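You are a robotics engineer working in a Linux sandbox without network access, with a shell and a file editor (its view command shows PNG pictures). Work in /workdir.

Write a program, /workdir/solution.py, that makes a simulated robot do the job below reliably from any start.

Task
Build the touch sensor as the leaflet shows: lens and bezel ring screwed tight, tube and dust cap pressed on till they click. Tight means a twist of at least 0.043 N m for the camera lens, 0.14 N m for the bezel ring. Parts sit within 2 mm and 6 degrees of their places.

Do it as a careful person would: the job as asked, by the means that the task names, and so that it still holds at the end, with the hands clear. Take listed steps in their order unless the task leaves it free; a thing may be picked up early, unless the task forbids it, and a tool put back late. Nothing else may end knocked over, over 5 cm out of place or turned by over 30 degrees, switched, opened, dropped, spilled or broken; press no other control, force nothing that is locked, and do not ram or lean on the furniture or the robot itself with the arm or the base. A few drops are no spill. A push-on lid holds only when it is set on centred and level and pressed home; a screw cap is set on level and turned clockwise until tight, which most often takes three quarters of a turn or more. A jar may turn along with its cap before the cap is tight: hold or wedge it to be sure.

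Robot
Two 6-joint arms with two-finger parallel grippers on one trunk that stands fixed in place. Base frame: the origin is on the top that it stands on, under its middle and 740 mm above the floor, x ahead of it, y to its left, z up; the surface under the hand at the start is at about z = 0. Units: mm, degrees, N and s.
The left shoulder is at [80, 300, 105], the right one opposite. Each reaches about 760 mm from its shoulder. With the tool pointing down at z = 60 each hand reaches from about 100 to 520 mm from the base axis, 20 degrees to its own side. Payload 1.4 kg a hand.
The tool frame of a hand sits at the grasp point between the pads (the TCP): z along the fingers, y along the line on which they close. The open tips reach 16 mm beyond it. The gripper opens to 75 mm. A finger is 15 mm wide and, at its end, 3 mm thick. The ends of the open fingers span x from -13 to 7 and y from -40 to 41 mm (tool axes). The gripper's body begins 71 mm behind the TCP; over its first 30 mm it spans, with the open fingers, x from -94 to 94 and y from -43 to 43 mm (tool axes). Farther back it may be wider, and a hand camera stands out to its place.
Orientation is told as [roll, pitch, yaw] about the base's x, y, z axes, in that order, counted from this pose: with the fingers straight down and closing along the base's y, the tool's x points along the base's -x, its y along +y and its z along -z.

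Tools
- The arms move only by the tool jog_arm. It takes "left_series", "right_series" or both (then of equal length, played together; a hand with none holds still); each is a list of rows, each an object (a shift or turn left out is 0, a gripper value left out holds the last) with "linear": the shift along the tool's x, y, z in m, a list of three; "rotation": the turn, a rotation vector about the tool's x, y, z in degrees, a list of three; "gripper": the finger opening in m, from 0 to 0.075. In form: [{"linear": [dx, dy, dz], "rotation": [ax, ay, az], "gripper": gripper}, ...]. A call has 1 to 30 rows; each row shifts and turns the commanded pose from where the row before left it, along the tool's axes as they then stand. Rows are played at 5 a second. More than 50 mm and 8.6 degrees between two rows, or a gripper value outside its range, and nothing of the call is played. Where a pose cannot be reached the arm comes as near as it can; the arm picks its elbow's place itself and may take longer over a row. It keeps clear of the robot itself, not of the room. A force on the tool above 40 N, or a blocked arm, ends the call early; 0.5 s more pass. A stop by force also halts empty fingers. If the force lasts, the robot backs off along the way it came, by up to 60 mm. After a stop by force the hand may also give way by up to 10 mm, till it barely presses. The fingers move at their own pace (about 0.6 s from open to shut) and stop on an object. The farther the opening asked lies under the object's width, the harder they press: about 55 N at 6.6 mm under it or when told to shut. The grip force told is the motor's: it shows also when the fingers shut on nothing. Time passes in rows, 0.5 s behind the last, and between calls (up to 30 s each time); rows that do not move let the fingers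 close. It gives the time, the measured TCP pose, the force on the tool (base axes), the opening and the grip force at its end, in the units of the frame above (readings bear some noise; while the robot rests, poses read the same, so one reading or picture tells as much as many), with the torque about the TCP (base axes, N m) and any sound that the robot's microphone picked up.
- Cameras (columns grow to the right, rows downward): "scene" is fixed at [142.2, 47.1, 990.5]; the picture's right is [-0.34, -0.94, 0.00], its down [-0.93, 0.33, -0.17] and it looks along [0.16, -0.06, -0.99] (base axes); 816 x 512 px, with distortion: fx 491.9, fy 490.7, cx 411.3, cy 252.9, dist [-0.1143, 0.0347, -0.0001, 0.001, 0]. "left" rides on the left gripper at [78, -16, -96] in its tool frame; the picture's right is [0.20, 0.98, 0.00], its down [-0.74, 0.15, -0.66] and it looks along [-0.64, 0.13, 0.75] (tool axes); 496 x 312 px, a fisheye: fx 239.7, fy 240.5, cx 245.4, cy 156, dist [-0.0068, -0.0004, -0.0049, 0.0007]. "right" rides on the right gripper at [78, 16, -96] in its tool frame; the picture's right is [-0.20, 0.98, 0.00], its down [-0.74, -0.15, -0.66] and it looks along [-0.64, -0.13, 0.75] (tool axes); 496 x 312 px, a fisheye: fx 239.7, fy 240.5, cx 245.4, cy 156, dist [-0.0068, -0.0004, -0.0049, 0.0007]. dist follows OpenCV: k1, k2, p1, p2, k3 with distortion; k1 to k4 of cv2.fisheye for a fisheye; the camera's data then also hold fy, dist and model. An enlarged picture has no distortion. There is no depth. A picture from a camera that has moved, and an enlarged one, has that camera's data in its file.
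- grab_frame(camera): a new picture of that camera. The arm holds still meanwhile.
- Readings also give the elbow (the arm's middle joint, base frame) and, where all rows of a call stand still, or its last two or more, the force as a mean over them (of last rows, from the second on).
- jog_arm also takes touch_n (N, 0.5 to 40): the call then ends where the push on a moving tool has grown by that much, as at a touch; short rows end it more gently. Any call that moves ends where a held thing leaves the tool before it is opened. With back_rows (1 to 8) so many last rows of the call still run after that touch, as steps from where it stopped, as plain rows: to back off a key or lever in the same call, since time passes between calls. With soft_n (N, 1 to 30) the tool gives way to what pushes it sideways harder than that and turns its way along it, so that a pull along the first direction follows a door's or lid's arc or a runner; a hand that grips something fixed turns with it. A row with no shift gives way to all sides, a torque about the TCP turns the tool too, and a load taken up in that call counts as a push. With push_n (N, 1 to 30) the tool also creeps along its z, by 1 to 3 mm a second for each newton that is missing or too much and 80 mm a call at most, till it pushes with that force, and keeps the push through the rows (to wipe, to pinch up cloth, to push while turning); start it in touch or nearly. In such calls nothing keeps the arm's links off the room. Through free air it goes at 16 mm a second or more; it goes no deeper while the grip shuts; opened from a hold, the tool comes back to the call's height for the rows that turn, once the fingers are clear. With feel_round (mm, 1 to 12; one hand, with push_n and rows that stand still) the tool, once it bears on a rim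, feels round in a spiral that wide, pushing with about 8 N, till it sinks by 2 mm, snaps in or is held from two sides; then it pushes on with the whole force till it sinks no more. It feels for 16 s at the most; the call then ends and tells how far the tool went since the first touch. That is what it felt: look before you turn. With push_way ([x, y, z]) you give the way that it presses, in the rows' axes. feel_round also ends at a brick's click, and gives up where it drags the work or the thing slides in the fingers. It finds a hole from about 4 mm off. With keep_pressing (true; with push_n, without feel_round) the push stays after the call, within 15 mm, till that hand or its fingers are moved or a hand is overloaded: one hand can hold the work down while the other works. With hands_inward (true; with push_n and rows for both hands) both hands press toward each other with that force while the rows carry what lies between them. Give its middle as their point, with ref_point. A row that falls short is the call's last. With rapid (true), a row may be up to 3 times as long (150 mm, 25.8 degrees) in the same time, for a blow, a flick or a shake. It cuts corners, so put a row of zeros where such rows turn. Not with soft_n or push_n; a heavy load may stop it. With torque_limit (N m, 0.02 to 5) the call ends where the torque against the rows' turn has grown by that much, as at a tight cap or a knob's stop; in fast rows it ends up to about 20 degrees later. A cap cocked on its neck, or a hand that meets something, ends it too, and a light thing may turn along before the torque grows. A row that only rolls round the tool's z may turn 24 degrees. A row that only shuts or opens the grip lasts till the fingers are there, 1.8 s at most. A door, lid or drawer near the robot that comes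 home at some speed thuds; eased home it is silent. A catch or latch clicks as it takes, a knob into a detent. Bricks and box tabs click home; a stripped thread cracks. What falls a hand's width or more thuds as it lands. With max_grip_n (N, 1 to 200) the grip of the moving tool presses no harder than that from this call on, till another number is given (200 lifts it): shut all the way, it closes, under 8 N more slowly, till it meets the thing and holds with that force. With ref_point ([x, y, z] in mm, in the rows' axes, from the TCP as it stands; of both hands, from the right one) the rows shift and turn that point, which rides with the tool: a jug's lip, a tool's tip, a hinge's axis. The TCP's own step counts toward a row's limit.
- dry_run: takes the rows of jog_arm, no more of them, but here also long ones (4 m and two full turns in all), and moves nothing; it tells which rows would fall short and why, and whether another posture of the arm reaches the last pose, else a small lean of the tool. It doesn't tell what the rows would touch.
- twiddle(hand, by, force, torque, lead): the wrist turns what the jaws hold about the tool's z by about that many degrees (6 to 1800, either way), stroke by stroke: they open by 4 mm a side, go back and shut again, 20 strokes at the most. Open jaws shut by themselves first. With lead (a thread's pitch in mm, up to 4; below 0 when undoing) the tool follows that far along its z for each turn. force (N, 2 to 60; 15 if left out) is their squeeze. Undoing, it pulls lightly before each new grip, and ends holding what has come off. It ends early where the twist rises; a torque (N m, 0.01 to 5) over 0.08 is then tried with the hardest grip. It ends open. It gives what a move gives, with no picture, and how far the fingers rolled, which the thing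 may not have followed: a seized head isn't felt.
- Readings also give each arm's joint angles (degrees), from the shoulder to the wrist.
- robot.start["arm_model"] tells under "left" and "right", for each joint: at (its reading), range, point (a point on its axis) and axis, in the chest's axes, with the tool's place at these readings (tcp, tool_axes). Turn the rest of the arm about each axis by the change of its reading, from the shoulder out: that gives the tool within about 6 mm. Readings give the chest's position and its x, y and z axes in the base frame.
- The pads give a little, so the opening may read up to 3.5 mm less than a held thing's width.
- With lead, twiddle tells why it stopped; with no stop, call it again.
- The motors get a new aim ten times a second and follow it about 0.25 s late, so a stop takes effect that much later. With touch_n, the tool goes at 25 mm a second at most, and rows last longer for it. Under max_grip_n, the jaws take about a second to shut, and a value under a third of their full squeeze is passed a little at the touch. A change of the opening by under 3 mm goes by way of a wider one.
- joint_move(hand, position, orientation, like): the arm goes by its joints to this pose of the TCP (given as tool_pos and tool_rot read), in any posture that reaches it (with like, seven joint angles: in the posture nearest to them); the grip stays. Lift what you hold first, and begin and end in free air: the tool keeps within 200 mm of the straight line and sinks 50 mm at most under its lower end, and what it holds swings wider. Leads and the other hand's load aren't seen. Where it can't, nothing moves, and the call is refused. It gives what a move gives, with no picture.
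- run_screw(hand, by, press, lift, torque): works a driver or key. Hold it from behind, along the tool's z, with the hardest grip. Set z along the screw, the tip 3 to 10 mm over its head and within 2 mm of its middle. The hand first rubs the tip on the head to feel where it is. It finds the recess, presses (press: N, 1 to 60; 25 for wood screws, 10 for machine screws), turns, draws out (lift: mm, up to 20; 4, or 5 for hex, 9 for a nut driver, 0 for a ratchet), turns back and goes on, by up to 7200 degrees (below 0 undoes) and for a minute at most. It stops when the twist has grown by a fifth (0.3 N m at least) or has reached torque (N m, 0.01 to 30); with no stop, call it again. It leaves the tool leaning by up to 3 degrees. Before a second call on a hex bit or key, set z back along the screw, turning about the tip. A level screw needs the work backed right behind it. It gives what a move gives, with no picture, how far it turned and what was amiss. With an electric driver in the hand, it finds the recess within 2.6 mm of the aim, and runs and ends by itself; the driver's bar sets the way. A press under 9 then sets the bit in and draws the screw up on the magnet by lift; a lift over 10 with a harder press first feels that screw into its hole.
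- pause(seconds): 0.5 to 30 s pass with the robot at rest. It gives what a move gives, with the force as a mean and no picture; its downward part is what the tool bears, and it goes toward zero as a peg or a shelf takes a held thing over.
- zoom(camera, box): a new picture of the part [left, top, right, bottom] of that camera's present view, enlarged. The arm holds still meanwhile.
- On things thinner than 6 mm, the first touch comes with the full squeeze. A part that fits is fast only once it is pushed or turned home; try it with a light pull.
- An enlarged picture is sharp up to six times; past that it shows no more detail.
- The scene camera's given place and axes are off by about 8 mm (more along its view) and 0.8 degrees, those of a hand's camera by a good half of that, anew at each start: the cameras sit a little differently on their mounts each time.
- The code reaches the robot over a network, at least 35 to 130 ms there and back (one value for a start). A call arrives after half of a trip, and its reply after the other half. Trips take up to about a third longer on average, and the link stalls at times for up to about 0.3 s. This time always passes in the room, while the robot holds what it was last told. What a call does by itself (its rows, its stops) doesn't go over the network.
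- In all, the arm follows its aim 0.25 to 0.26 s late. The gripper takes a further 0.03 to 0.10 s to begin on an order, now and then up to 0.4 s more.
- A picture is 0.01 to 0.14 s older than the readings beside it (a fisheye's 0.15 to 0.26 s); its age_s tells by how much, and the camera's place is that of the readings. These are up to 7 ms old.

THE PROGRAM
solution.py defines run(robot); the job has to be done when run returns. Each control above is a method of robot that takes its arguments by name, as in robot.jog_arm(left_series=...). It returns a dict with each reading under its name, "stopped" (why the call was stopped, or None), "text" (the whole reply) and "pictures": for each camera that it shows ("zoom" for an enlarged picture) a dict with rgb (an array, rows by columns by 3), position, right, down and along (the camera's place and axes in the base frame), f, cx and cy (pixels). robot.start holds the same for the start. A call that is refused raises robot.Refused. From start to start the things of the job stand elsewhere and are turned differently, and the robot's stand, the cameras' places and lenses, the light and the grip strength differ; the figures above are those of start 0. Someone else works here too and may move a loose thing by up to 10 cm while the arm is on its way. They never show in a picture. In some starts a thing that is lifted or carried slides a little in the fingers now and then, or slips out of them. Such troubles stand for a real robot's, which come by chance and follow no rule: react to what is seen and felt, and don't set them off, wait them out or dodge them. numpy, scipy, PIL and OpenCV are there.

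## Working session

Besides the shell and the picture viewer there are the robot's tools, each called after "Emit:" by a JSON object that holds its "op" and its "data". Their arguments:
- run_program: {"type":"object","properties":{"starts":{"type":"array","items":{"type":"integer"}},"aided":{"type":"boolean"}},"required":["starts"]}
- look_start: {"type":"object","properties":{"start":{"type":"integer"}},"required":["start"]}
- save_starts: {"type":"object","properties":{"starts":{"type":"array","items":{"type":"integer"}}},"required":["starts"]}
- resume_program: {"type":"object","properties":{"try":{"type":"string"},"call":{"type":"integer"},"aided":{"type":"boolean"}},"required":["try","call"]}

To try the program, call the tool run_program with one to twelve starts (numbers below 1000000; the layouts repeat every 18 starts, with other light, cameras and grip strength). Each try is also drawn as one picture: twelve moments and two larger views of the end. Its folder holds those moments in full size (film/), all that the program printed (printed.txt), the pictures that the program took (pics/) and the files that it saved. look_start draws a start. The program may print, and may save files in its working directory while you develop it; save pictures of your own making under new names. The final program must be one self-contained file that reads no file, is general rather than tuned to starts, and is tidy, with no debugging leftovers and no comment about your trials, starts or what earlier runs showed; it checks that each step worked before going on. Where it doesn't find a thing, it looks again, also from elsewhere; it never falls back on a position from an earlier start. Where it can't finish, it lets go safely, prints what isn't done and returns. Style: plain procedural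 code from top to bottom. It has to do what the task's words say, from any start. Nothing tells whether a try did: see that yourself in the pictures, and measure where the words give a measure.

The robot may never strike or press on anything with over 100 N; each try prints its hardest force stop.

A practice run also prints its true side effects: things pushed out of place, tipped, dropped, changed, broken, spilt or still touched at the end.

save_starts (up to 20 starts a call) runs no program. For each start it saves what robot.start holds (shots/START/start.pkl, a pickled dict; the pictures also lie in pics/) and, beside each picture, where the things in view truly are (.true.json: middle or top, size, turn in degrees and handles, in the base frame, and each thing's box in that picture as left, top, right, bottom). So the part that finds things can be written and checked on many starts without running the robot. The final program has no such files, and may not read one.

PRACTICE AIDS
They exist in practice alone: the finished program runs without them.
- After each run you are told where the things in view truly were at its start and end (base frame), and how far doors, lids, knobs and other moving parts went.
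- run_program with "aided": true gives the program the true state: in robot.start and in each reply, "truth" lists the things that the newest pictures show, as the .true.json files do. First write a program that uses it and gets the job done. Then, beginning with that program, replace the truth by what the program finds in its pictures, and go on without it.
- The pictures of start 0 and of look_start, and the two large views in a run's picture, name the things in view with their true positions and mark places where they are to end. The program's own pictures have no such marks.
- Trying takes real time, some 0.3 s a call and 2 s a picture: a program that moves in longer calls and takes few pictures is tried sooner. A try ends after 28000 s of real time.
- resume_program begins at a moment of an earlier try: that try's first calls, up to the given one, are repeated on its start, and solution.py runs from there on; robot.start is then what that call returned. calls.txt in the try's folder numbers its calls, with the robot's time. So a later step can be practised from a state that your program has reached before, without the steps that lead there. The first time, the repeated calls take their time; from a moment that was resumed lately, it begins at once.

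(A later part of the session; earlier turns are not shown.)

```bash
cd /workdir && ls runs/030_start3004 && ls runs/030_start3004/pics | wc -l && ls runs/030_start3004/film && head -c 1500 runs/030_start3004/calls.txt; echo; sed -n 420,860p solution.py
```

```text
calls.txt
film
film.png
pics
printed.txt
solution.py
362
00_0s.png
01_35s.png
02_78s.png
03_114s.png
04_184s.png
05_261s.png
06_406s.png
07_535s.png
08_660s.png
09_778s.png
10_960s.png
11_1071s.png
1 1.0 s joint_move
2 1.0 s dry_run
3 3.4 s jog_arm
4 4.3 s jog_arm
5 4.4 s zoom
6 5.6 s jog_arm
7 5.6 s zoom
8 6.8 s jog_arm
9 6.8 s zoom
10 7.8 s joint_move
11 7.9 s dry_run
12 10.2 s jog_arm
13 11.2 s jog_arm
14 11.5 s zoom
15 12.7 s jog_arm
16 12.7 s zoom
17 13.9 s jog_arm
18 13.9 s zoom
19 14.9 s joint_move
20 15.0 s dry_run
21 18.9 s jog_arm
22 19.7 s joint_move
23 19.8 s dry_run
24 23.7 s jog_arm
25 23.8 s grab_frame
26 24.0 s zoom
27 24.7 s zoom
28 25.0 s zoom
29 25.3 s zoom
30 25.6 s zoom
31 26.0 s zoom
32 26.2 s zoom
33 26.5 s zoom
34 26.8 s zoom
35 27.6 s dry_run
36 27.7 s dry_run
37 27.8 s dry_run
38 27.9 s dry_run
39 28.0 s dry_run
40 28.0 s dry_run
41 28.1 s dry_run
42 28.2 s dry_run
43 28.3 s dry_run
44 28.4 s dry_run
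45 28.5 s dry_run
46 28.6 s dry_run
47 28.6 s dry_run
48 28.7 s dry_run
49 28.8 s dry_run
50 28.9 s dry_run
51 29.0 s dry_run
52 29.1 s dry_run
53 29.1 s dry_run
54 29.2 s dry_run
55 29.3 s dry_run
56 29.4 s dry_run
57 29.5 s dry_run
58 29.6 s dry_run
59 29.6 s dry_run
60 29.7 s dry_run
61 29.8 s dry_run
62 29.9 s dry_run
63 30.0 s dry_run
64 30.0 s dry_run
65 30.1 s dry_run
66 30.2 s dry_run
67 30.3 s dry_run
68 30.4 s dry_run
69 30.4 s dry_run
70 30.5 s dry_run
71 30.6 s dry_run
72 30.7 s dry_run
73 30.8 s dry_run
74 30.8 s dry_run
75 30.9 s dry_run
76 31.0 s dry_run
77 31.1 s dry_run
78 31.2 s dry_run
79 31.2 s dry_run
80 31.3 s dry_run
81 31.4 s dry_run
82 31.5 s dry_run
83 31.6 s dry_run
84 32.4 s joint_move
85 35.1 s jog_arm
86 35.9 s joint_m
        spread = np.degrees(np.arccos(min(1, radius / (apart(eye, (x, 0)) + 1e-9))))
        for side in (spread, -spread):
            foot = radius * along(heading(eye - (x, 0, 0)) + side)
            lines.append((foot + (x, 0, z0), foot + (x, 0, z1)))
    for a, b in np.array(lines, float):
        length = np.linalg.norm(b - a)
        count = max(2, int(length / spacing))
        points.append(a + (np.arange(count)[:, None] + 0.5) / count * (b - a))
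        tangents.append(np.tile((b - a) / length, (count, 1)))
    return np.vstack(points), np.vstack(tangents)


def inside(shape, points, margin):
    """Which points lie in a shape's solids.

    tubes: (inner, outer, z0, z1, x); boxes: (half x, half y, z0, z1); fingers: their opening.
    """
    x, y, z = points[..., 0], points[..., 1], points[..., 2]
    hit, radial = np.zeros(x.shape, bool), np.hypot(x, y)
    for inner, outer, z0, z1, x0 in shape.get('tubes', ()):
        r = np.hypot(x - x0, y) if x0 else radial
        hit |= (r > (inner - margin if inner else -1)) & (r < outer + margin) & (z > z0 - margin) & (z < z1 + margin)
    for half_x, half_y, z0, z1 in shape.get('boxes', ()):
        hit |= (np.abs(x) < half_x + margin) & (np.abs(y) < half_y + margin) & (z > z0 - margin) & (z < z1 + margin)
    if 'fingers' in shape:
        out, back = np.abs(y) - shape['fingers'] / 2, 16 - z
        hit |= ((out > -margin) & (out < np.maximum(3 + 0.2 * back, 0.45 * back - 5) + margin) & (back > -margin)
                & (x < 5.3 + margin) & (x > -5.5 - 0.92 * back - margin))
        hit |= (x < 5.3) & (z < -45 - 0.6 * np.maximum(x + 50, 0))
    return hit


def visible_edges(view, shape, pose, screens=(), spacing=1.2):
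    """The part of the outline that neither the shape itself nor one of the screens (shape, pose) hides."""
    eye = carry(inverse(pose), view.pose[:3, 3])
    points, tangents = outline(shape, eye, spacing)
    for other, place, margin in [(shape, pose, -0.2)] + [(*screen, 1.0) for screen in screens]:
        into = inverse(place) @ pose
        starts = carry(into, points).astype(np.float32)
        rays = (carry(into, eye) - starts).astype(np.float32)
        rays /= np.linalg.norm(rays, axis=1, keepdims=True)
        steps = RAY_STEPS if margin < 0 else RAY_STEPS[3:]
        free = ~inside(other, starts[:, None] + steps[:, None] * rays[:, None], margin).any(1)
        points, tangents = points[free], tangents[free]
    return points, tangents


def match_edges(view, points, tangents, reach):
    """For each point the nearby edge: its offset along the normal, its weight, and the normal."""
    pixels, normals = pixels_and_normals(view, points, tangents)
    offsets = np.arange(-reach - 1, reach + 1.5)
    profile = edge_strength(view.sharp, pixels[:, None] + offsets[:, None] * normals[:, None], normals[:, None])
    middle = profile[:, 1:-1]
    peaks = (middle >= profile[:, :-2]) & (middle > profile[:, 2:])
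    merit = peaks * np.sqrt(middle) * np.exp(-(offsets[1:-1] / reach) ** 2)
    rows, best = np.arange(len(pixels)), merit.argmax(1) + 1
    before, peak, after = profile[rows, best - 1], profile[rows, best], profile[rows, best + 1]
    found = (merit.max(1) > 0) & in_picture(view, pixels)
    offset = offsets[best] + 0.5 * (before - after) / np.minimum(before - 2 * peak + after, -1e-9)
    return np.where(found, offset, 0), found * saturate(peak) ** 2, normals


def pixel_rates(view, points, normals, origin):
    """How far each point moves along its normal with a step of the pose."""
    local = (points - view.pose[:3, 3]) @ view.pose[:3, :3]
    depth = local[:, 2:]
    shift = view.f / depth * np.c_[normals, -(normals * local[:, :2]).sum(1, keepdims=True) / depth]
    shift = shift @ view.pose[:3, :3].T
    return np.c_[shift, np.radians(np.cross(points - origin, shift))]


def refine(views, shape, pose, expected, doubt, screens=(), reaches=(10, 8, 6, 4, 3, 3, 2, 2)):
    """Pulls a shape's pose onto the edges in the views. doubt: how far it may lie from the expected pose."""
    stiffness = 1 / np.array(doubt, float) ** 2
    for index, reach in enumerate(reaches):
        if index % 5 == 0:
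            edges = [visible_edges(view, shape, pose, screens) for view in views]
        rates, offsets, weights = [], [], []
        for view, (points, tangents) in zip(views, edges):
            points = carry(pose, points)
            offset, weight, normals = match_edges(view, points, tangents @ pose[:3, :3].T, reach)
            rates.append(pixel_rates(view, points, normals, pose[:3, 3]))
            offsets.append(offset)
            weights.append(weight)
        rates, offsets, weights = np.vstack(rates), np.concatenate(offsets), np.concatenate(weights)
        pull, step = stiffness * gap_between(pose, expected), np.zeros(6)
        for _ in range(4):
            trust = weights / (reach * (1 + ((offsets - rates @ step) / (0.25 * reach)) ** 2)) ** 2
            step = np.linalg.solve(rates.T @ (rates * trust[:, None]) + np.diag(stiffness),
                                   rates.T @ (trust * offsets) + pull)
        pose = nudged(pose, step)
    shown = sum(in_picture(view, project(view, carry(pose, points))).sum() for view, (points, _) in zip(views, edges))
    agreement = (np.sqrt(weights) / (1 + (offsets - rates @ step) ** 2)).sum() / max(shown, 30)
    return pose, agreement


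def rough_places(view, shape, pose, span, depth, screens=()):
    """Likely places of a shape within span across the line of sight and depth along it, each after its merit."""
    points, tangents = visible_edges(view, shape, pose, screens)
    stride = len(points) // 250 + 1
    points, tangents = carry(pose, points[::stride]), tangents[::stride] @ pose[:3, :3].T
    if not len(points):
        return []
    normals = pixels_and_normals(view, points, tangents)[1]
    sight = points.mean(0) - view.pose[:3, 3]
    distance = np.linalg.norm(sight)
    pitch = max(4 * distance / view.f, span / 22)
    across = np.arange(-int(span / pitch), int(span / pitch) + 1) * pitch
    slides = np.stack(np.meshgrid(across, across), -1)
    places = []
    for further in np.linspace(-depth, depth, 2 * int(np.ceil(depth / (0.035 * distance))) + 1):
        shift = sight / distance * further
        pixels = project(view, points + shift)
        scale = view.f / (distance + further)
        merit = saturate(edge_strength(view.soft, pixels + slides[:, :, None] * scale, normals)).mean(-1)
        tops = np.argwhere((merit == cv2.dilate(merit, np.ones((3, 3)))) & (merit > 0.8 * merit.max()))
        places += [(merit[i, j], frame(shift + view.pose[:3, :2] @ slides[i, j]) @ pose) for i, j in tops]
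    return places


def best_few(candidates, count):
    return sorted(candidates, key=lambda candidate: -candidate[0])[:count]


def fit(views, shape, guesses, span, depth, swing, screens=(), count=3):
    """Finds a shape near one of some guessed poses. Gives the pose and how well its edges agree (0 to 1)."""
    doubt = [max(span, depth)] * 3 + [swing, swing, swing + 2]
    starts = [(merit, start, guess) for guess in guesses
              for merit, start in rough_places(views[0], shape, guess, span, depth, screens)]
    found = [refine(views, shape, start, guess, doubt, screens) for _, start, guess in best_few(starts, count)]
    return max(found, key=lambda pair: pair[1], default=(guesses[0], 0.0))


# ---------------------------------------------------------------- the parts

def polygon(corners, z):
    return [((*corners[i - 1], z), (*corners[i], z)) for i in range(len(corners))]


def rectangle(half_x, half_y, z, x=0, y=0):
    return polygon([(x + half_x * a, y + half_y * b) for a, b in ((1, 1), (-1, 1), (-1, -1), (1, -1))], z)


def lathe(rings, walls, tubes):
    return dict(rings=[(*ring, 0) for ring in rings], walls=[(*wall, 0) for wall in walls],
                tubes=[(*tube, 0) for tube in tubes])


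def finger_edges(opening, eye):
    lines = []
    for side in (1, -1):
        edges = [((5, 3.08, 14), (5.09, 7.53, -11.5)), ((5.31, 9.44, -16.5), (5.23, 16.18, -32.5)),
                 ((5, 0, 15.5), (5, 2.2, 16.05))]
        if side * eye[1] < opening / 2 - 2:
            edges += [((5, 0, 15.5), (-3.9, 0, 15.9)), ((-8.75, -0.29, 12.5), (-31.42, 0.73, -12.5))]
        lines += list((np.array(edges) + (0, opening / 2, 0)) * (1, side, 1))
    return dict(lines=lines)


SHAPES = {
    'foot': dict(
        lines=rectangle(51.74, 41.7, 11.47) + rectangle(51.88, 41.7, 1.2),
        rings=[(21.35, 12, 0), (21.1, 16.6, 0), (20.19, 17.8, 0), (3.64, 12, 36.18), (4, 17.8, 13.04),
               (4, 17.8, -13.04), (4, 21.6, 13.04), (4, 21.6, -13.04), (1.48, 30, 13.04), (0.81, 30, -13.04)],
        walls=[(2.55, 23, 27.5, 13.04), (1.87, 23, 27.5, -13.04), (4, 18.5, 21.5, 13.04), (4, 18.5, 21.5, -13.04)],
        boxes=[(51.74, 41.7, 1.2, 11.47)],
        tubes=[(0, 21.1, 2, 16.6, 0), (0, 20.19, 2, 17.8, 0), (0, 4, 2, 21.6, 13.04), (0, 4, 2, 21.6, -13.04),
               (0, 2.55, 2, 28.5, 13.04), (0, 1.87, 2, 28.5, -13.04)]),
    'board': dict(
        lines=[line for z in (0, 2.15) for line in polygon(
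            [(x * s, y * s) for s in (1, -1) for x, y in ((18.25, -6), (18.25, 6), (15.55, 10), (-15.55, 10))], z)]
        + rectangle(7.3, 7.94, 15.5) + rectangle(7.4, 7.85, 2.15)
        + [((x, y, 8), (x, y, 15)) for x in (7.3, -7.3) for y in (7.94, -7.94)]
        + rectangle(3.05, 2.3, 3.14, 12.06, -6.93) + rectangle(2.76, 1.77, 3, -12.27, 6.74),
        rings=[(2.95, 2.15, 13.09), (2.24, 2.15, -13.09), (2.95, 0, 13.09), (2.24, 0, -13.09), (5.34, 14.42, 0)],
        boxes=[(18.25, 6, 0, 2.15), (15.55, 10, 0, 2.15), (7.3, 7.85, 0, 14.1)], tubes=[(6.6, 7.3, 0, 15.5, 0)]),
    'lens': lathe([(10.03, 7.7), (10.03, 18.57), (7.02, 20), (5.96, 20), (4.8, 0.5)],
                  [(10.03, 8.5, 18), (5.04, 1.5, 7)], [(0, 10.03, 7.7, 18.57), (0, 7, 8, 20), (0, 5.04, 0.5, 8)]),
    'tube': lathe([(24.4, 0.6), (23.5, 48), (22.2, 48), (24.3, 47.15), (21.25, 47), (21.25, 0.6)],
                  [(24.4, 1, 36), (24.77, 39, 45)], [(22.2, 23.5, 0, 48), (21.25, 24.3, 0.6, 47)]),
    'ring': lathe([(24.47, 13.75), (24.47, 5.3), (19.17, 13.75), (13.98, 8.75), (13.98, 0.55), (20.5, 0.55)],
                  [(24.47, 6, 13)],
                  [(19.17, 24.47, 5.3, 13.75), (18.4, 20, 5, 12.5), (13.98, 19.8, 0.55, 8.75), (15, 21, 1.2, 8.4)]),
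    'disc': lathe([(17.92, 13.1), (17.92, 1.05)], [(17.92, 2, 12)], [(0, 17.92, 1.05, 13.1)]),
    'dome': lathe([(21.39, 0.15), (21.39, 8.72), (20.5, 10), (15.96, 10), (19.2, 0.15)], [(21.39, 1, 8)],
                  [(19.2, 21.39, 0.15, 8.72), (0, 20.5, 5, 10), (0, 15.8, 5, 14), (0, 13.5, 5, 17), (0, 10, 5, 19.5)]),
    'bezel': lathe([(28.47, 0.33), (28.47, 25.35), (24.94, 32.86), (23.87, 34), (16.82, 34), (25.4, 0.33)],
                   [(28.47, 1, 22), (24.94, 27, 32)],
                   [(24.9, 28.47, 0.33, 25.35), (22, 24.94, 20, 32.86), (16.82, 23.87, 31, 34)]),
    'cap': lathe([(27.92, 0.23), (27.92, 19.34), (26.48, 21), (25.2, 0.23), (25.2, 18.5)], [(27.92, 1, 19)],
                 [(25.2, 27.92, 0.23, 19.34), (0, 26.48, 18.5, 21)]),
}
# Fine rings, (radius, z), that tell which way up a fallen part lies.
DETAILS = dict(lens=[(3.7, 0.4), (5.1, 7.6)], tube=[(24.6, 40.8), (24.6, 42.3), (24.6, 43.8)], dome=[(19.2, 5)])
ORDER = ['board', 'lens', 'tube', 'ring', 'disc', 'dome', 'bezel', 'cap']
# Height of a part's underside over the foot's: where it first meets the build, and where it belongs.
ENTRY = dict(board=30, lens=38, tube=18, ring=60, disc=69, dome=78, bezel=69, cap=86.5)
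SEAT = dict(board=22, lens=30.8, tube=12, ring=55, disc=64, dome=71.9, bezel=52.6, cap=78.5)
# A screwed part first drops onto its thread, at this height.
THREADS = dict(lens=34.3, bezel=57)
SNAPS = ('tube', 'cap')
HEIGHT = dict(foot=30, board=16, lens=20, tube=48, ring=14, disc=14, dome=22, bezel=34, cap=21)
RADIUS = dict(foot=67, board=20, lens=10, tube=24.5, ring=24.5, disc=18, dome=21.5, bezel=28.5, cap=28)
# Where the fingers take a thing: its width there, and the height of the fingertips over its underside.
WIDTH = dict(foot=43, board=15.5, lens=20, tube=49, ring=49, disc=36, dome=43, bezel=57, cap=56)
TIPS = dict(foot=12.5, board=6.5, lens=10.5, tube=26, ring=7, disc=7.5, dome=3, bezel=11, cap=7)
# The yellow marks, which belong on the same side.
MARKS = dict(foot=(36.2, 0, 12), board=(12.1, -6.9, 3.2))


def lifted(shape, rise):
    lifts = dict(rings=(0, rise, 0), walls=(0, rise, rise, 0), tubes=(0, 0, rise, rise, 0),
                 boxes=(0, 0, rise, rise), lines=(0, 0, rise))
    return {kind: [np.add(item, lifts[kind]) for item in items] for kind, items in shape.items()}


def stack_shape(seats):
    """The foot with some parts on it, each at its height."""
    shape = {kind: list(items) for kind, items in SHAPES['foot'].items()}
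    for name, height in seats.items():
        for kind, items in lifted(SHAPES[name], height).items():
            shape[kind] += items
    return shape


def shape_of(name):
    return stack_shape(bot.seats) if name == 'foot' else SHAPES[name]


def height_of(name):
    return max([HEIGHT[name]] + [seat + HEIGHT[part] for part, seat in bot.seats.items() if name == 'foot'])


def hull(name):
    """Points all round a thing."""
    shape = shape_of(name)
    rims = [outer * along(angle) + (x, 0, z)
            for _, outer, *ends, x in shape['tubes'] for z in ends for angle in range(0, 360, 30)]
    corners = [(x * a, y * b, z) for x, y, *ends in shape.get('boxes', ()) for z in ends
               for a in (1, -1) for b in (1, -1)]
    return np.array(rims + corners + [(0, 0, 0), (0, 0, height_of(name))])


def middle_of(name, pose):
    return carry(pose, (0, 0, height_of(name) / 2))


def lying_poses(name, spot, tilt):
    """The poses in which a thing may have come to rest on a spot, with this tilt."""
    poses, points = [], hull(name)
    rolls = range(0, 180, 15 if tilt % 180 == 0 else 90) if name == 'board' else (0,)
    for yaw in range(0, 360, 20) if tilt % 180 else (0,):
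        for roll in rolls:
            pose = upright(spot, yaw) @ frame(axes=turn([0, tilt, 0]) @ turn([0, 0, roll]))
            base = np.r_[middle_of(name, pose)[:2], carry(pose, points)[:, 2].min()]
            poses.append(frame(spot - base) @ pose)
    return poses

# ---------------------------------------------------------------- spotting things in a wide picture

CELL = 2.0
TABLE = np.stack(np.meshgrid(np.arange(-220, 620, CELL), np.arange(-680, 680, CELL), indexing='ij'), -1)
# Seen from above: the height of a thing's face, its rim's radius, its colour and the band of radii that shows it.
FACES = dict(foot=(12, None, 'grey', 30, 39), board=(4, None, 'green', 7, 16), lens=(16, 10, 'stark', 0, 10),
             tube=(48, 23.5, 'dim', 0, 20), ring=(13, 24.5, 'white', 17, 23), disc=(13, 18, 'pale', 0, 15),
             dome=(14, None, 'red', 0, 12), bezel=(30, None, 'blue', 19, 27), cap=(21, 28, 'yellow', 0, 25))
# The colours of the things that show others when they have fallen over.
FLANKS = dict(board=['green', 'dark'], lens=['dark'], tube=['dim', 'stark', 'grey'], dome=['red', 'dark'])


def wide_pixels(picture, pose, points):
    """Where points appear in a picture that is not enlarged."""
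    local = (points - pose[:3, 3]) @ pose[:3, :3]
    aside = np.linalg.norm(local[..., :2], axis=-1, keepdims=True) + 1e-9
    angle, (k1, k2) = np.arctan2(aside, local[..., 2:]), picture['dist'][:2]
    spread = angle if picture['model'] == 'fisheye' else np.tan(np.minimum(angle, 1.2))
    spread = spread * (1 + k1 * spread ** 2 + k2 * spread ** 4)
    return local[..., :2] / aside * spread * (picture['f'], picture['fy']) + (picture['cx'], picture['cy'])


def table_pixels(picture, pose, height):
    points = np.dstack([TABLE, np.full(TABLE.shape[:2], height)])
    return wide_pixels(picture, pose, points).astype(np.float32)


def from_above(image, pixels):
    return cv2.remap(image, pixels, None, cv2.INTER_LINEAR, borderMode=cv2.BORDER_REPLICATE)


def within(image, pixels):
    return (pixels.min(-1) > 0) & (pixels[..., 0] < image.shape[1] - 1) & (pixels[..., 1] < image.shape[0] - 1)


def rising(value, low, high):
    return np.clip((value - low) / (high - low), 0, 1)


def tints(rgb):
    """Lightness, warmth and greenness, as logarithms."""
    red, green, blue = np.moveaxis(np.log(rgb.astype(np.float32) + 10), -1, 0)
    return np.stack([(red + green + blue) / 3, red - blue, green - (red + blue) / 2], -1)


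def colour_shares(picture, pose):
    """How far each pixel has each of the colours, taking the mat as the measure of the light."""
    tint, pixels = tints(cv2.GaussianBlur(picture['rgb'], (0, 0), 0.7)), table_pixels(picture, pose, 0)
    near = np.linalg.norm(TABLE - pose[:2, 3], axis=-1) < 2 * pose[2, 3]
    seen = within(tint, pixels) & near
    table = from_above(tint, pixels)[seen] if seen.any() else tint.reshape(-1, 3)
    mat = np.median(table[np.abs(table[:, 1] - np.percentile(table[:, 1], 12)) < 0.06], axis=0)
    light, warm, green = np.moveaxis(tint - mat, -1, 0)
    plain = rising(np.abs(green), 0.2, 0.12) * rising(warm, 0.65, 0.5)
    is_mat = rising(np.abs(warm), 0.14, 0.08) * rising(np.abs(green), 0.1, 0.06) * rising(light, -0.9, -0.7)
    weight = cv2.blur(is_mat, (51, 51))
    light = light - cv2.blur(is_mat * light, (51, 51)) / (weight + 0.02)
    return dict(mat=is_mat * rising(np.abs(light), 0.45, 0.25),
                grey=plain * rising(warm, 0.08, 0.16) * rising(light, 0.4, 0.25),
                white=plain * rising(light, 0.15, 0.35), stark=plain * rising(np.abs(light), 0.05, 0.3),
                dark=plain * rising(light, -0.6, -1), dim=plain * rising(light, 0.05, -0.1) * rising(warm, -0.3, -0.2),
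                pale=plain * rising(warm, 0.02, 0.09) * rising(light, -0.03, 0.06),
                green=rising(green, 0.05, 0.17) * rising(warm, 0.9, 0.6),
                yellow=rising(green, 0.1, 0.25) * rising(warm, 0.6, 0.9),
                red=rising(green, -0.22, -0.32) * rising(warm, 0.6, 0.9), blue=rising(warm, -0.15, -0.35))


def colours_of(picture, pose):
    if 'colours' not in picture:
        picture['colours'] = colour_shares(picture, pose)
    return picture['colours']


def band_mean(image, inner, outer, weight=lambda angle: 1):
    steps = np.arange(-int(outer / CELL) - 1, int(outer / CELL) + 2) * CELL
    x, y = np.meshgrid(steps, steps)
    band = rising(np.hypot(x, y) - inner, -CELL, 0) * rising(outer - np.hypot(x, y), -CELL, 0)
    return cv2.filter2D(image, -1, band * weight(np.arctan2(y, x)) / band.sum())


def rim_share(rgb, radius):
    """How far a circle round each cell runs along edges."""
    field = edge_field(rgb, 0.8)
    field *= 1 / (field[..., :1] + field[..., 2:] + 0.03 ** 2)
    across = (lambda a: np.cos(2 * a), lambda a: np.sin(2 * a))
    return np.maximum(0, band_mean(field[..., 0] - field[..., 2], radius - 0.5, radius + 0.5, across[0])
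                      + band_mean(field[..., 1].copy(), radius - 0.5, radius + 0.5, across[1]))


def best_cells(merit, name, count):
    """The best few places on the table that lie well apart, each after its merit."""
    places = []
    for _ in range(count):
        cell = np.unravel_index(merit.argmax(), merit.shape)
        places.append((merit[cell], upright((*TABLE[cell], 0))))
        merit[np.linalg.norm(TABLE - TABLE[cell], axis=-1) < RADIUS[name] + 10] = 0
    return places


def standing_out(shown, ground, pixels, name, inner, outer):
    """How far a band round each cell has a thing's looks, and the ring beyond its rim those of the ground."""
    merit = band_mean(from_above(shown, pixels), inner, outer) * within(shown, pixels)
    return merit * (0.15 + band_mean(from_above(ground, pixels), RADIUS[name] + 6, RADIUS[name] + 16) ** 2)


def likely_places(picture, pose, name, count):
    """The best few places for an upright thing, by its colour, its rim and the mat round it."""
    height, rim, colour, inner, outer = FACES[name]
    colours, pixels = colours_of(picture, pose), table_pixels(picture, pose, height)
    merit = standing_out(colours[colour], colours['mat'], pixels, name, inner, outer)
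    if rim:
        merit *= 0.2 + rim_share(from_above(picture['rgb'], pixels), rim)
    return best_cells(merit, name, count)


def newness(picture, earlier):
    """How far each pixel shows something that an earlier picture from the same camera does not."""
    change = np.subtract(*(tints(cv2.GaussianBlur(each['rgb'], (0, 0), 1.0)) for each in (picture, earlier)))
    return rising(np.linalg.norm((change - np.median(change, axis=(0, 1))) * (0.6, 1, 1.5), axis=-1), 0.06, 0.16)


def fallen_places(picture, pose, name, fell_at, earlier=None):
    """The best few places for a thing that may lie any way up: near where it fell, or new since an earlier picture."""
    colours, pixels = colours_of(picture, pose), table_pixels(picture, pose, HEIGHT[name] / 2)
    shown = np.max([colours[colour] for colour in FLANKS.get(name, [FACES[name][2]])], axis=0)
    ground, roll, known = np.maximum(colours['mat'], 0.8 * colours['grey']), 200, set(bot.places) - {name, 'foot'}
    if earlier:
        new = newness(picture, earlier) * (1 - 0.8 * colours['mat'])
        shown, ground, roll, known = new * (0.35 + 0.65 * shown), 1 - new, 400, set(bot.places) - {name}
    merit = standing_out(shown, ground, pixels, name, 0, 0.8 * RADIUS[name])
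    merit /= 1 + (np.linalg.norm(TABLE - fell_at[:2], axis=-1) / roll) ** 2
    merit *= 0.15 + 0.85 * cv2.resize(cv2.blur(bot.mat * 1.0, (5, 5)), merit.shape[::-1])
    for other in known:
        merit[np.linalg.norm(TABLE - bot.places[other][:2, 3], axis=-1) < RADIUS[other] + 4] = 0
    return best_cells(merit, name, 4)


# ---------------------------------------------------------------- looking closely

AGREES = 0.35
LEVEL = 10      # a thing that tilts more has fallen over or leans on something
ERROR_DOUBT = np.array([1, 2, 2, 2.5, 2.5, 2.5, 3, 3, 3, 1, 1, 1, 0.7, 0.7, 20, 20, 2])


def enlarge(camera, pose, middle, radius):
    """An enlarged picture of what lies within radius of a point."""
    lens = bot.robot.start['pictures'][camera]
    height, width = lens['rgb'].shape[:2]
    u, v = np.clip(wide_pixels(lens, pose, middle), 20, (width - 20, height - 20))
    half = max(26 if camera in HANDS else 50, lens['f'] * np.arctan(radius / np.linalg.norm(middle - pose[:3, 3])))
    box = [max(0, u - half), max(0, v - half), min(width, u + half), min(height, v + half)]
    return ask('zoom', camera=camera, box=[int(side) for side in box])['pictures']['zoom']


def hand_view(arm, middle, radius):
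    """A close view by a hand's camera, with the arm's joints and the tool's pose as they were then."""
    tool = tool_pose(arm)
    view = make_view(enlarge(arm.hand, tool @ arm.mount, middle, radius), tool @ arm.mount)
    view.q, view.tool, view.screens = joints(arm), tool, [(dict(fingers=grip_width(arm)), tool)]
    return view


def wide_view(arm):
    """The whole picture of a hand's camera, and that camera's pose."""
    return ask('grab_frame', camera=arm.hand)['pictures'][arm.hand], tool_pose(arm) @ arm.mount


def view_of(arm, name, pose, span):
    height = height_of(name)
    return hand_view(arm, carry(pose, (0, 0, 0.45 * height)), 1.05 * RADIUS[name] + 0.15 * height + span)


def find_mount(arm):
    """Measures where the camera sits relative to the fingertips, at one opening after another till three agree."""
    shifts = []
    for opening in (50, 62, 75, 44, 56, 68):
        set_fingers(arm, opening)
        view = hand_view(arm, tool_pose(arm)[:3, 3], opening / 2 + 28)
        view.pose = arm.mount
        shape = finger_edges(opening, view.pose[:3, 3])
        found = [refine([view], shape, start, frame(), [10, 10, 10, 0.2, 0.2, 0.2])
                 for _, start in best_few(rough_places(view, shape, frame(), 22, 34), 8)]
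        shifts.append(gap_between(frame(), max(found, key=lambda pair: pair[1], default=(frame(), 0))[0]))
```

View /workdir/runs/030_start3004/film.png

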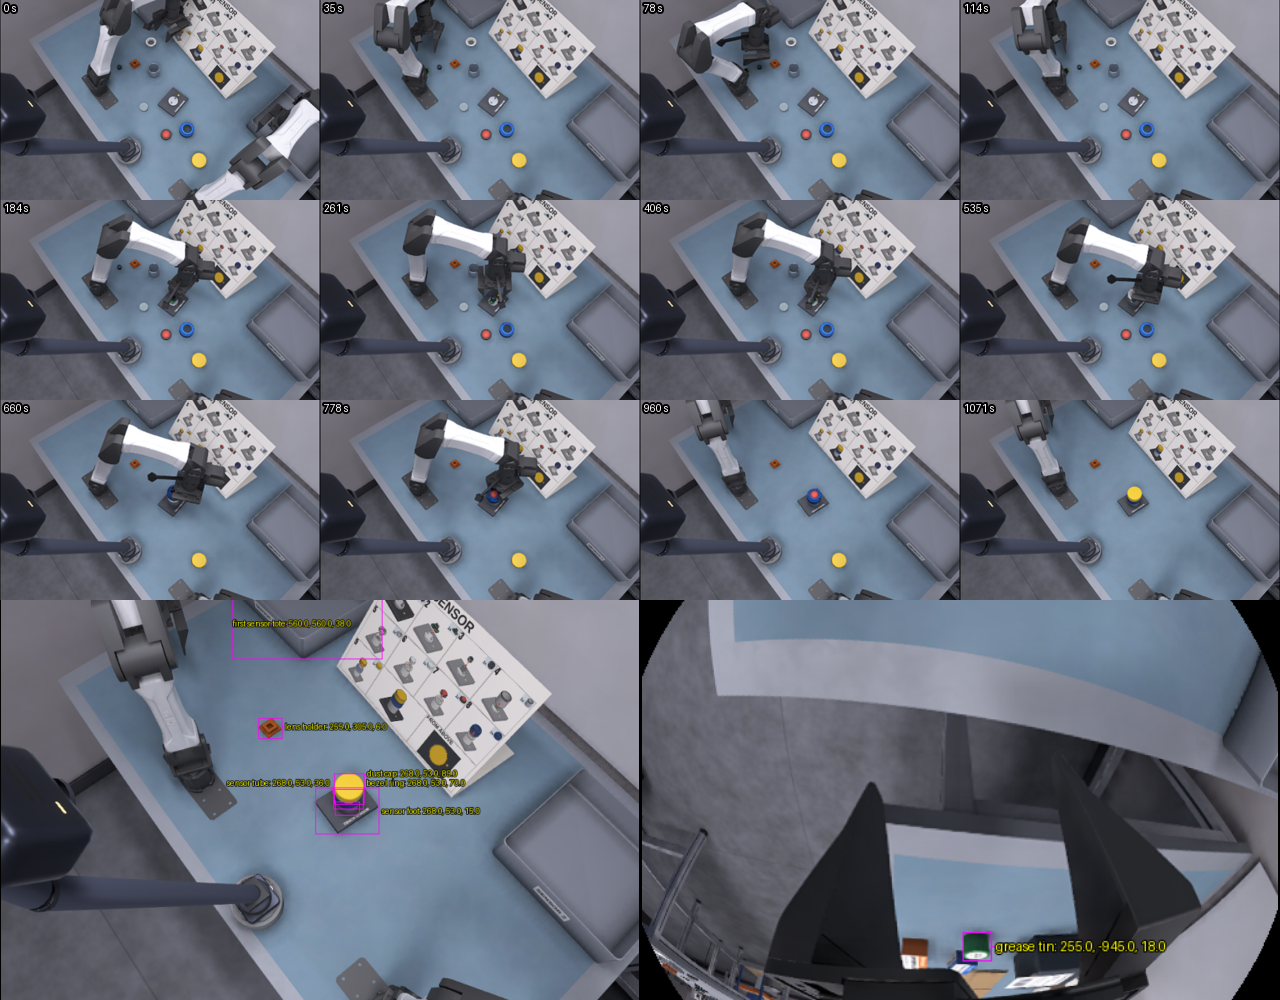

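```bash
cd /workdir && sed -n 860,1290p solution.py
```

```text
        shifts.append(gap_between(frame(), max(found, key=lambda pair: pair[1], default=(frame(), 0))[0]))
        alike = [shift for shift in shifts if np.linalg.norm(shift - shifts[-1]) < 1.5]
        if len(alike) == 3:
            shifts = alike
            break
    arm.mount = inverse(nudged(frame(), np.median(shifts, axis=0))) @ arm.mount


def learn_errors(arm):
    """Finds the arm's errors that best put each sighted thing level on the table and in one place.

    An anchor is the place of a thing as the scene camera saw it, or None.
    """
    count, size = len(ERROR_DOUBT), len(ERROR_DOUBT) + 3 * len(arm.anchors)
    places = {}
    for round_ in range(4):
        normal = np.diag(np.r_[1 / ERROR_DOUBT ** 2, np.full(size - count, 1e-9)])
        right = np.r_[-arm.errors / ERROR_DOUBT ** 2, np.zeros(size - count)]
        for q, in_tool, index, doubt in arm.sightings:
            tool, rates = true_chain(arm, q)
            pose, slot = tool @ in_tool, count + 3 * index
            place = places.setdefault(index, np.r_[pose[:2, 3], heading(pose[:3, 0])])
            rates = np.hstack([rates, np.kron(np.eye(2), tool[:3, :3]), rates @ bending(q), np.eye(6, 3),
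                               np.zeros((6, size - count))])
            rates = rates_at(rates, pose[:3, 3] - tool[:3, 3])
            rates[[0, 1, 5], [slot, slot + 1, slot + 2]] = -1
            miss = np.r_[place[:2] - pose[:2, 3], -pose[2, 3], np.degrees(np.cross(pose[:3, 2], (0, 0, 1))[:2]),
                         wrap(place[2] - heading(pose[:3, 0]))]
            trust = 1 / doubt ** 2 / (1 + (round_ > 0) * np.sum((miss / doubt) ** 2) / 16)
            normal += rates.T @ (rates * trust[:, None])
            right += rates.T @ (miss * trust)
        for index, anchor in enumerate(arm.anchors):
            if anchor is not None and index in places:
                slots, miss = [count + 3 * index, count + 3 * index + 1], anchor - places[index][:2]
                trust = 1 / (25 + (round_ > 0) * miss @ miss / 4)
                normal[slots, slots] += trust
                right[slots] += trust * miss
        step = np.linalg.solve(normal, right)
        arm.errors = arm.errors + step[:count]
        for index in places:
            places[index] = places[index] + step[count + 3 * index:][:3]
    for other in bot.arms:
        if other is arm or not other.sightings:
            other.errors[14:16] = arm.errors[14:16]
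            other.base = other.points[0] + other.errors[14:]


def take_note(arm, name, view, pose):
    """Keeps a hand's sight of a thing, learns from it where the thing stands on the table, and gives its pose."""
    in_tool, foot = inverse(view.tool) @ pose, bot.places.get('foot')
    on_foot = name != 'foot' and foot is not None and apart(foot[:3, 3], pose[:3, 3]) < 50
    low = abs(pose[2, 3]) < (9 if len(arm.sightings) > 2 else 35)
    if low and not on_foot and tilt_of(pose) < LEVEL + 4 * (not arm.sightings):
        tilt = 0.4 if name == 'foot' else 1.2
        doubt = np.array([1, 1, 1.5, tilt, tilt, tilt if name in MARKS else 1e3])
        arm.sightings.append((view.q, in_tool, len(arm.anchors) - 1, doubt))
        learn_errors(arm)
    bot.places[name] = true_chain(arm, view.q)[0] @ in_tool
    return bot.places[name]


def marked_way_round(view, name, pose):
    """The pose, or the pose turned half round, whichever has the yellow mark in its place."""
    votes = []
    for side in (1, -1):
        spot = carry(pose, np.multiply(MARKS[name], (side, side, 1)))
        sight = view.pose[:3, 3] - spot
        ray = spot + RAY_STEPS[1:, None] * sight / np.linalg.norm(sight)
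        hidden = any(inside(shape, carry(inverse(place), ray), 0).any()
                     for shape, place in [(shape_of(name), pose)] + view.screens)
        patch = spot + np.array([(x, y, 0) for x in (-1.5, 0, 1.5) for y in (-1.5, 0, 1.5)])
        _, warm, green = tints(sample(view.rgb, project(view, patch))).T
        yellow = np.percentile(rising(warm, 0.3, 0.6) * rising(green, 0, 0.1), 70)
        votes.append(yellow if hidden else 2 * yellow - 0.5)
    return pose if votes[0] >= votes[1] - 0.1 else pose @ upright((0, 0, 0), 180)


def recognise(view, name, near, span, depth, swing, yaw_doubt, least=AGREES):
    """The pose of a thing that is thought to be near a pose, or None where the view does not show it there."""
    step = 4 if name == 'foot' else 10
    yaws = np.arange(-(yaw_doubt // step), yaw_doubt // step + 1) * step if name in MARKS else (0,)
    guesses = [near @ upright((0, 0, 0), yaw) for yaw in yaws]
    pose, agreement = fit([view], shape_of(name), guesses, span, depth, swing, view.screens, 3 + len(yaws) // 8)
    if agreement < least:
        return None
    return marked_way_round(view, name, pose) if name in MARKS and tilt_of(pose) < LEVEL else pose


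def jiggled(view, shape, pose, middle, angle):
    """The likeliest place of a shape that may be turned about its middle by about this angle round each axis."""
    turns = [turn(angle * (np.array(steps) - 1)) for steps in np.ndindex(3, 3, 3)]
    poses = [pose @ frame(middle, axes) @ frame(-middle) for axes in turns]
    return best_few([place for other in poses for place in rough_places(view, shape, other, 2, 4, view.screens)], 1)


def explained(view, name, shape, pose):
    """The share of the edges round a thing that its shape in this pose accounts for."""
    strength, middle = saturate(np.sqrt(view.sharp[..., 0] + view.sharp[..., 2])) ** 4, middle_of(name, pose)
    radius = view.f * (np.hypot(RADIUS[name], HEIGHT[name] / 2) + 8) / np.linalg.norm(middle - view.pose[:3, 3])
    strength *= np.linalg.norm(np.indices(strength.shape).T - project(view, middle)[::-1], axis=-1).T < radius
    pixels = project(view, carry(pose, visible_edges(view, shape, pose, view.screens, 0.4)[0]))
    drawn = np.zeros(strength.shape, np.uint8)
    drawn[tuple(np.int_(pixels[in_picture(view, pixels)] + 0.5).T[::-1])] = 1
    drawn = cv2.dilate(drawn, cv2.getStructuringElement(cv2.MORPH_ELLIPSE, (7, 7)))
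    return (strength * drawn).sum() / (strength.sum() + 1)


def recognise_lying(view, name, spot, tilt, depth):
    """The likeliest pose, after its merit (0 to 1), of a thing that lies near a spot with about this tilt."""
    shape = dict(SHAPES[name], rings=SHAPES[name]['rings'] + [(*ring, 0) for ring in DETAILS.get(name, ())])
    starts, found = [], []
    for guess in lying_poses(name, spot, tilt):
        places = rough_places(view, shape, guess, *((14, 0) if tilt % 180 else (20, depth)), view.screens)
        starts += best_few(places, 1 if tilt % 180 or name == 'board' else 4)
    for angle, count in ((10, 4), (5, 2)) if tilt % 180 else ():
        starts = [best for _, pose in best_few(starts, count)
                  for best in jiggled(view, shape, pose, middle_of(name, frame()), angle)]
    for _, start in best_few(starts, 4):
        pose, agreement = refine([view], shape, start, start, [10] * 3 + [6] * 3, view.screens)
        afloat, slant = carry(pose, hull(name))[:, 2].min() - spot[2], abs(wrap(tilt_of(pose), 90))
        merit = np.sqrt(agreement * explained(view, name, shape, pose)) / (1 + (afloat / depth / 2) ** 2)
        shown, whole = (len(visible_edges(view, shape, pose, screens)[0]) for screens in (view.screens, ()))
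        merit *= min(1, 1.4 * shown / whole) * (1 if slant < 12 else 0.85)
        found.append((merit + 0.01 * (tilt_of(pose) < LEVEL), pose))
    merit, pose = max(found, key=lambda pair: pair[0], default=(0, frame()))
    return merit, pose


def recognise_fallen(views, name, depth):
    """The view and the pose of a thing that may lie any way up in one of some views (spot, view); or None."""
    merit, pose, view = 0.3, None, None
    for tilt in (0, 90, 30, 60) if name == 'disc' else (0, 180, 99 if name == 'board' else 90, 30, 60, 123, 150):
        options = [(*recognise_lying(other, name, spot, tilt, depth), other) for spot, other in views]
        merit, pose, view = best_few([(merit, pose, view)] + options, 1)[0]
        if merit > 0.5 and tilt:
            break
    if pose is None:
        return None
    if name not in MARKS:
        return view, pose @ upright((0, 0, 0), heading(pose[2 if LEVEL < tilt_of(pose) < 180 - LEVEL else 0]))
    if tilt_of(pose) < LEVEL:
        return view, marked_way_round(view, name, pose)
    return view, pose @ upright((0, 0, 0), 180 * (pose[:3, 0] @ bot.places.get(name, pose)[:3, 0] < 0))


def look_again(arm, name, span):
    """Measures a thing's pose afresh where it was just seen."""
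    view = view_of(arm, name, bot.places[name], span)
    view.screens += held_screen(arm, view)
    least = AGREES if tilt_of(bot.places[name]) < LEVEL else AGREES - 0.1
    pose = recognise(view, name, bot.places[name], span, span, 2, 0, least)
    if pose is None:
        raise Trouble(f'the {name} is no longer where it was seen')
    return take_note(arm, name, view, pose)


def held_screen(arm, view):
    return [(SHAPES[arm.holding], view.tool @ arm.held)] if arm.holding else []


def places_to_try(arm, name):
    """Where a hand's camera may find a thing, with the doubt of its yaw: first as last known, then by its looks."""
    believed = bot.places.get(name)
    if believed is not None:
        yield believed, 10
    picture, camera = wide_view(arm)
    for merit, place in likely_places(picture, camera, name, 5):
        if merit > 0.08 and apart(place[:3, 3], camera[:3, 3]) < 300:
            yield place @ upright((0, 0, 0), 0 if believed is None else heading(believed[:3, 0])), 90


def locate_fallen(arm, name):
    """Looks for a thing that may have fallen, on the table or on the build. Gives its pose, or None."""
    believed, foot = middle_of(name, bot.places.get(name, tool_pose(arm))), bot.places.get('foot')
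    picture, camera = wide_view(arm)
    spots = [believed * (1, 1, 0)] if name in bot.places else []
    for merit, place in fallen_places(picture, camera, name, believed):
        if merit > 0.06 and apart(place[:3, 3], believed) < 150 and all(apart(place[:3, 3], s) > 7 for s in spots):
            spots.append(place[:3, 3])
    if foot is not None:
        on_plate = [inside(SHAPES['foot'], carry(inverse(foot), spot + (0, 0, 6)), 0) for spot in spots]
        spots = [spot + (0, 0, 12 * high) for spot, high in zip(spots, on_plate)]
        if apart(foot[:3, 3], believed) < 40:
            spots.insert(0, carry(foot, (0, 0, ENTRY[name] - 2)))
    views = [(spot, view_of(arm, name, frame(spot), 20)) for spot in spots[:3]]
    found = recognise_fallen(views, name, 8 if len(arm.sightings) > 2 else 20)
    if found is None:
        bot.ruled_out.append(believed)
        return None
    arm.anchors.append(None)
    bot.scene_places[name] = None
    return take_note(arm, name, *found)


def locate(arm, name):
    """Looks for a thing with a hand's camera. Gives its pose, or None."""
    if name == bot.fallen:
        return locate_fallen(arm, name)
    for place, yaw_doubt in places_to_try(arm, name):
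        view = view_of(arm, name, place, 16)
        view.screens += held_screen(arm, view)
        swing = 0.5 if name == 'foot' and len(arm.sightings) > 2 else 3
        pose = recognise(view, name, levelled(place), 14, 20, swing, yaw_doubt)
        if pose is not None:
            anchor = bot.scene_places.get(name)
            if anchor is not None and apart(anchor, pose[:3, 3]) > (30 if arm.sightings else 60):
                anchor = bot.scene_places[name] = None
            arm.anchors.append(anchor)
            return take_note(arm, name, view, pose)
    return None


# ---------------------------------------------------------------- the map of the table, and ways over it

PLAN = TABLE[::2, ::2]
TALL, LOW = 80, 28      # the heights taken for large and for small things that are not known


def distances(point):
    return np.linalg.norm(PLAN - point[:2], axis=-1)


def footprint(name, pose, margin=0):
    if name != 'foot':
        return distances(pose[:3, 3]) < RADIUS[name] + margin
    local = (PLAN - pose[:2, 3]) @ turn([0, 0, heading(pose[:3, 0])])[:2, :2]
    return np.all(np.abs(local) < (52 + margin, 42 + margin), axis=-1)


def height_map(without=None):
    """How high things stand on the table. Whatever has not been seen to be bare mat counts as an obstacle."""
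    bare = cv2.morphologyEx(cv2.medianBlur(bot.mat.astype(np.uint8), 3), cv2.MORPH_OPEN, np.ones((4, 4)))
    _, blobs, sizes, _ = cv2.connectedComponentsWithStats(1 - bare)
    small = sizes[blobs, cv2.CC_STAT_AREA] < (70 / (2 * CELL)) ** 2
    robot = (distances(np.zeros(2)) < 75) | np.any([distances(arm.base) < 135 for arm in bot.arms], axis=0)
    overhang = cv2.dilate((1 - bare) * ~(small | robot), np.ones((7, 7))) * ~robot
    heights = np.maximum(LOW * (1.0 - bare), TALL * overhang)
    for name, pose in bot.places.items():
        if name == 'foot' != without:
            heights = np.maximum(heights, 12 * footprint(name, pose))
            heights = np.maximum(heights, height_of(name) * (distances(pose[:3, 3]) < 29))
        elif name != without:
            heights = np.maximum(heights, (pose[2, 3] + HEIGHT[name]) * footprint(name, pose))
    return heights


def stance(arm, pose):
    """A tool pose as its distance and direction from the arm's base, its height, its twist and its tilt."""
    azimuth, yaw = heading(pose[:3, 3] - arm.base), heading(pose[:3, 1]) - 90
    tilt = turn_vector(turn([0, 0, -yaw]) @ pose[:3, :3] @ DOWN)
    return np.r_[apart(pose[:3, 3], arm.base), azimuth, pose[2, 3], wrap(yaw - azimuth), tilt]


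def pose_at(arm, distance, azimuth, height, twist=0, *tilt):
    return frame((*(arm.base + distance * along(azimuth))[:2], height),
                 turn([0, 0, azimuth + twist]) @ turn(tilt or (0, 0, 0)) @ DOWN)


def hand_points(opening):
    """Points on the fingers, their roots, the gripper's body and its camera, in the tool's frame."""
    fingers = [(x, side * (opening / 2 + y), 16 - back) for back in (0, 10, 20, 32, 46, 61) for side in (1, -1)
               for x in (5, -0.46 * back, -5.5 - 0.92 * back) for y in (0, max(3 + 0.2 * back, 0.45 * back - 5))]
    roots = [(x, side * (opening / 2 + y), -52) for x in (-75, -94) for side in (1, -1) for y in (0, 22)]
    body = [(x, y, z) for x, z in ((-120, -130), (-100, -100), (-94, -71), (-70, -71), (-40, -71), (0, -71))
            for y in (-43, -21, 0, 21, 43)]
    camera = [(x, y, z) for x, z in ((40, -90), (70, -75), (94, -75)) for y in (-28, 0, 28)]
    return np.array(fingers + roots + body + camera)


def body_height(tool):
    """How low a leaning hand comes behind its fingers."""
    return carry(tool, [(-94, 0, -52), (94, 0, -75)])[:, 2].min()


def safe_heights(arm, poses):
    """The heights of the TCP at which the hand in these poses, with what it holds, clears the things round it."""
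    points, floor, gap = hand_points(grip_width(arm)), 52, 20
    if arm.holding:
        points = np.vstack([points, carry(arm.held, hull(arm.holding))])
        floor, gap = 22, 30 if arm.holding == 'foot' else 16
    heights = cv2.dilate(height_map(), cv2.getStructuringElement(cv2.MORPH_ELLIPSE, (19, 19)))
    places = np.array([carry(pose, points) - (0, 0, pose[2, 3]) for pose in poses])
    cells = np.clip(np.int_((places[..., :2] - PLAN[0, 0]) / (2 * CELL) + 0.5), 0, np.subtract(heights.shape, 1))
    return (np.maximum(heights[cells[..., 0], cells[..., 1]], floor) + gap - places[..., 2]).max(1)


def paced(stances):
    """The line through these stances in steps of one row, starting and ending gently."""
    steps = np.abs(np.diff(stances, axis=0))
    yaw_steps = np.abs(np.diff(stances[:, 1] + stances[:, 3]))
    rows = np.max([np.hypot(steps[:, 0], np.radians(steps[:, 1]) * stances[1:, 0]) / 36, steps[:, 2] / 26,
                   steps[:, 3:].max(1) / 8, yaw_steps / 7.5], axis=0)
    rows = np.r_[0, np.cumsum(rows + 1e-6)]
    if rows[-1] < 0.05:
        return []
    moments = eased(int(1.5 * rows[-1]) + 1) * rows[-1]
    return list(np.array([np.interp(moments, rows, column) for column in stances.T]).T)


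def ways(start, end):
    """Lines of stances from start to end: first the short way, then some that keep off the robot's own body."""
    shares = np.linspace(0, 1, 25)
    way = start + shares[:, None] * (end - start)
    roomy = np.interp(np.abs(way[:, 1]), (70, 120), (260, 150))
    way[:, 0] += (roomy - way[:, 0]) * min(1, abs(end[1] - start[1]) / 70) * np.sin(np.pi * shares)
    yield way
    for distance in (200, 155):
        for twist in (end[3], 0, 60, -60, 95, -95):
            swing = [np.r_[distance, ends[1:3], twist, 0, 0, 0] for ends in (start, end)]
            corners = [start, np.r_[distance, start[1:]], *swing, np.r_[distance, end[1:]], end]
            yield np.vstack([np.linspace(a, b, 10) for a, b in zip(corners, corners[1:])])


def route(arm, goal, then=()):
    """Joint angles that lead up, over the things on the table and down to goal, or None where there is no way.

    then: tool poses that must be in reach from there on.
    """
    if clock() > bot.deadline:
        raise Trouble('it takes too long')
    start, end = stance(arm, tool_pose(arm)), stance(arm, goal)
    for way in ways(start, end):
        poses = np.array([pose_at(arm, *step) for step in way])
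        gone = np.r_[0, np.cumsum(np.linalg.norm(np.diff(poses[:, :2, 3], axis=0), axis=1))]
        needed = np.maximum(safe_heights(arm, poses), min(start[2], end[2]))
        needed[[0, -1]] = np.maximum(needed[[0, -1]], (start[2], end[2]))
        way[:, 2] = (needed - np.abs(gone[:, None] - gone)).max(1)
        steps = paced(np.array([start, way[0]])) + paced(way) + paced(np.array([way[-1], end])) + [end]
        try:
            path = postures(arm, [pose_at(arm, *step) for step in steps]) + postures(arm, then)
        except Trouble:
            continue
        if not rehearse(arm, path):
            return path[:len(steps)]
        if 'no clear posture' in rehearse(arm, path[-1:]):
            break
    return None


def travel(arm, goal, path=None):
    """Takes a hand to a pose, with the other one out of its way."""
    make_way_for(arm)
    regain_step(arm)
    path = path or route(arm, goal)
    if path is None:
        raise Trouble('there is no way to a pose')
    arm.parked = False
    follow(arm, with_lead(arm, path), rest=2)
    regain_step(arm)


def park(arm, azimuth=70):
    """Swings an arm out to its own side."""
    regain_step(arm)
    for twist in (0, 60, -60):
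        path = route(arm, pose_at(arm, 240, azimuth * arm.side, 130, twist))
        if path:
            follow(arm, with_lead(arm, path), rest=1)
            arm.parked = True
            return


def make_way_for(working=None):
    for arm in bot.arms:
        if arm is not working and not arm.parked:
            park(arm)


# ---------------------------------------------------------------- searching

def scene_pose(picture):
    return frame((*bot.scene_shift, 0)) @ camera_pose(picture)


def bare_mat(picture):
    """The cells of the map in which a picture of the scene camera shows the mat."""
    colours, pixels = colours_of(picture, scene_pose(picture)), table_pixels(picture, scene_pose(picture), 0)
    return (from_above(colours['mat'], pixels) * within(picture['rgb'], pixels) > 0.6)[::2, ::2]


def align_scene(picture, cells=20):
    """Corrects the scene camera's place by where it shows the feet of the robot's mast and arms on the mat."""
    plates = np.all(np.abs(np.abs(PLAN - (62, 0)) - (0, 301)) < (34, 99), axis=-1)
    feet = np.float32(plates | (distances(np.zeros(2)) < 51))[cells:-cells, cells:-cells]
    match = cv2.matchTemplate(np.float32(bare_mat(picture)), cv2.dilate(feet, np.ones((7, 7))) - 3 * feet, cv2.TM_CCORR)
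    shifts = 2 * CELL * (np.stack(np.indices(match.shape), -1) - cells)
    merit = cv2.GaussianBlur(match, (0, 0), 1) - np.sum(shifts ** 2, axis=-1) / 60
    bot.scene_shift = bot.scene_shift - shifts[np.unravel_index(merit.argmax(), merit.shape)]


def taken(place):
    return any(apart(place[:3, 3], pose[:3, 3]) < 15 for name, pose in bot.places.items() if name != 'foot')


def scan_scene(picture, names):
    """Adds a picture of the scene camera to the map, and notes the places of those things that it shows."""
    camera = scene_pose(picture)
    bot.mat |= bare_mat(picture)
    for name in names:
        for merit, place in likely_places(picture, camera, name, 4):
            if merit < 0.1 or taken(place):
                continue
            close = enlarge('scene', camera, carry(place, (0, 0, 10)), 90)
            view = make_view(close, scene_pose(close))
            pose = recognise(view, name, place, 12, 0, 0.5, 90, AGREES - 0.12 * min(merit, 1))
            if pose is not None:
                sight = pose[:3, 3] - camera[:3, 3]
                spot, yaw = pose[:3, 3] - sight * pose[2, 3] / sight[2], heading(pose[:3, 0])
                bot.places[name], bot.scene_places[name] = upright(spot, yaw), spot[:2]
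                for height in (0, HEIGHT[name] / 2, HEIGHT[name]):
                    bot.mat |= footprint(name, upright(spot - sight * height / sight[2], yaw), 7)
                break


def spot_fallen(picture, name):
    """Notes the likeliest place of a fallen thing that no hand has looked at yet, or starts afresh if none is left."""
    places, foot = fallen_places(picture, scene_pose(picture), name, bot.lost_at, bot.first_scene), bot.places['foot']
    places.append((0.25 / (1 + (apart(foot[:3, 3], bot.lost_at) / 100) ** 2), levelled(foot)))
    places.append((0.19, upright((*bot.lost_at[:2], 0))))
    places = [(merit, place) for merit, place in places
              if merit > 0.15 and all(apart(place[:3, 3], spot) > 20 for spot in bot.ruled_out)]
    if places:
        bot.places[name], bot.scene_places[name] = best_few(places, 1)[0][1], None
    else:
        bot.ruled_out = []


def missing(names):
    return [name for name in names if name not in bot.places]
```

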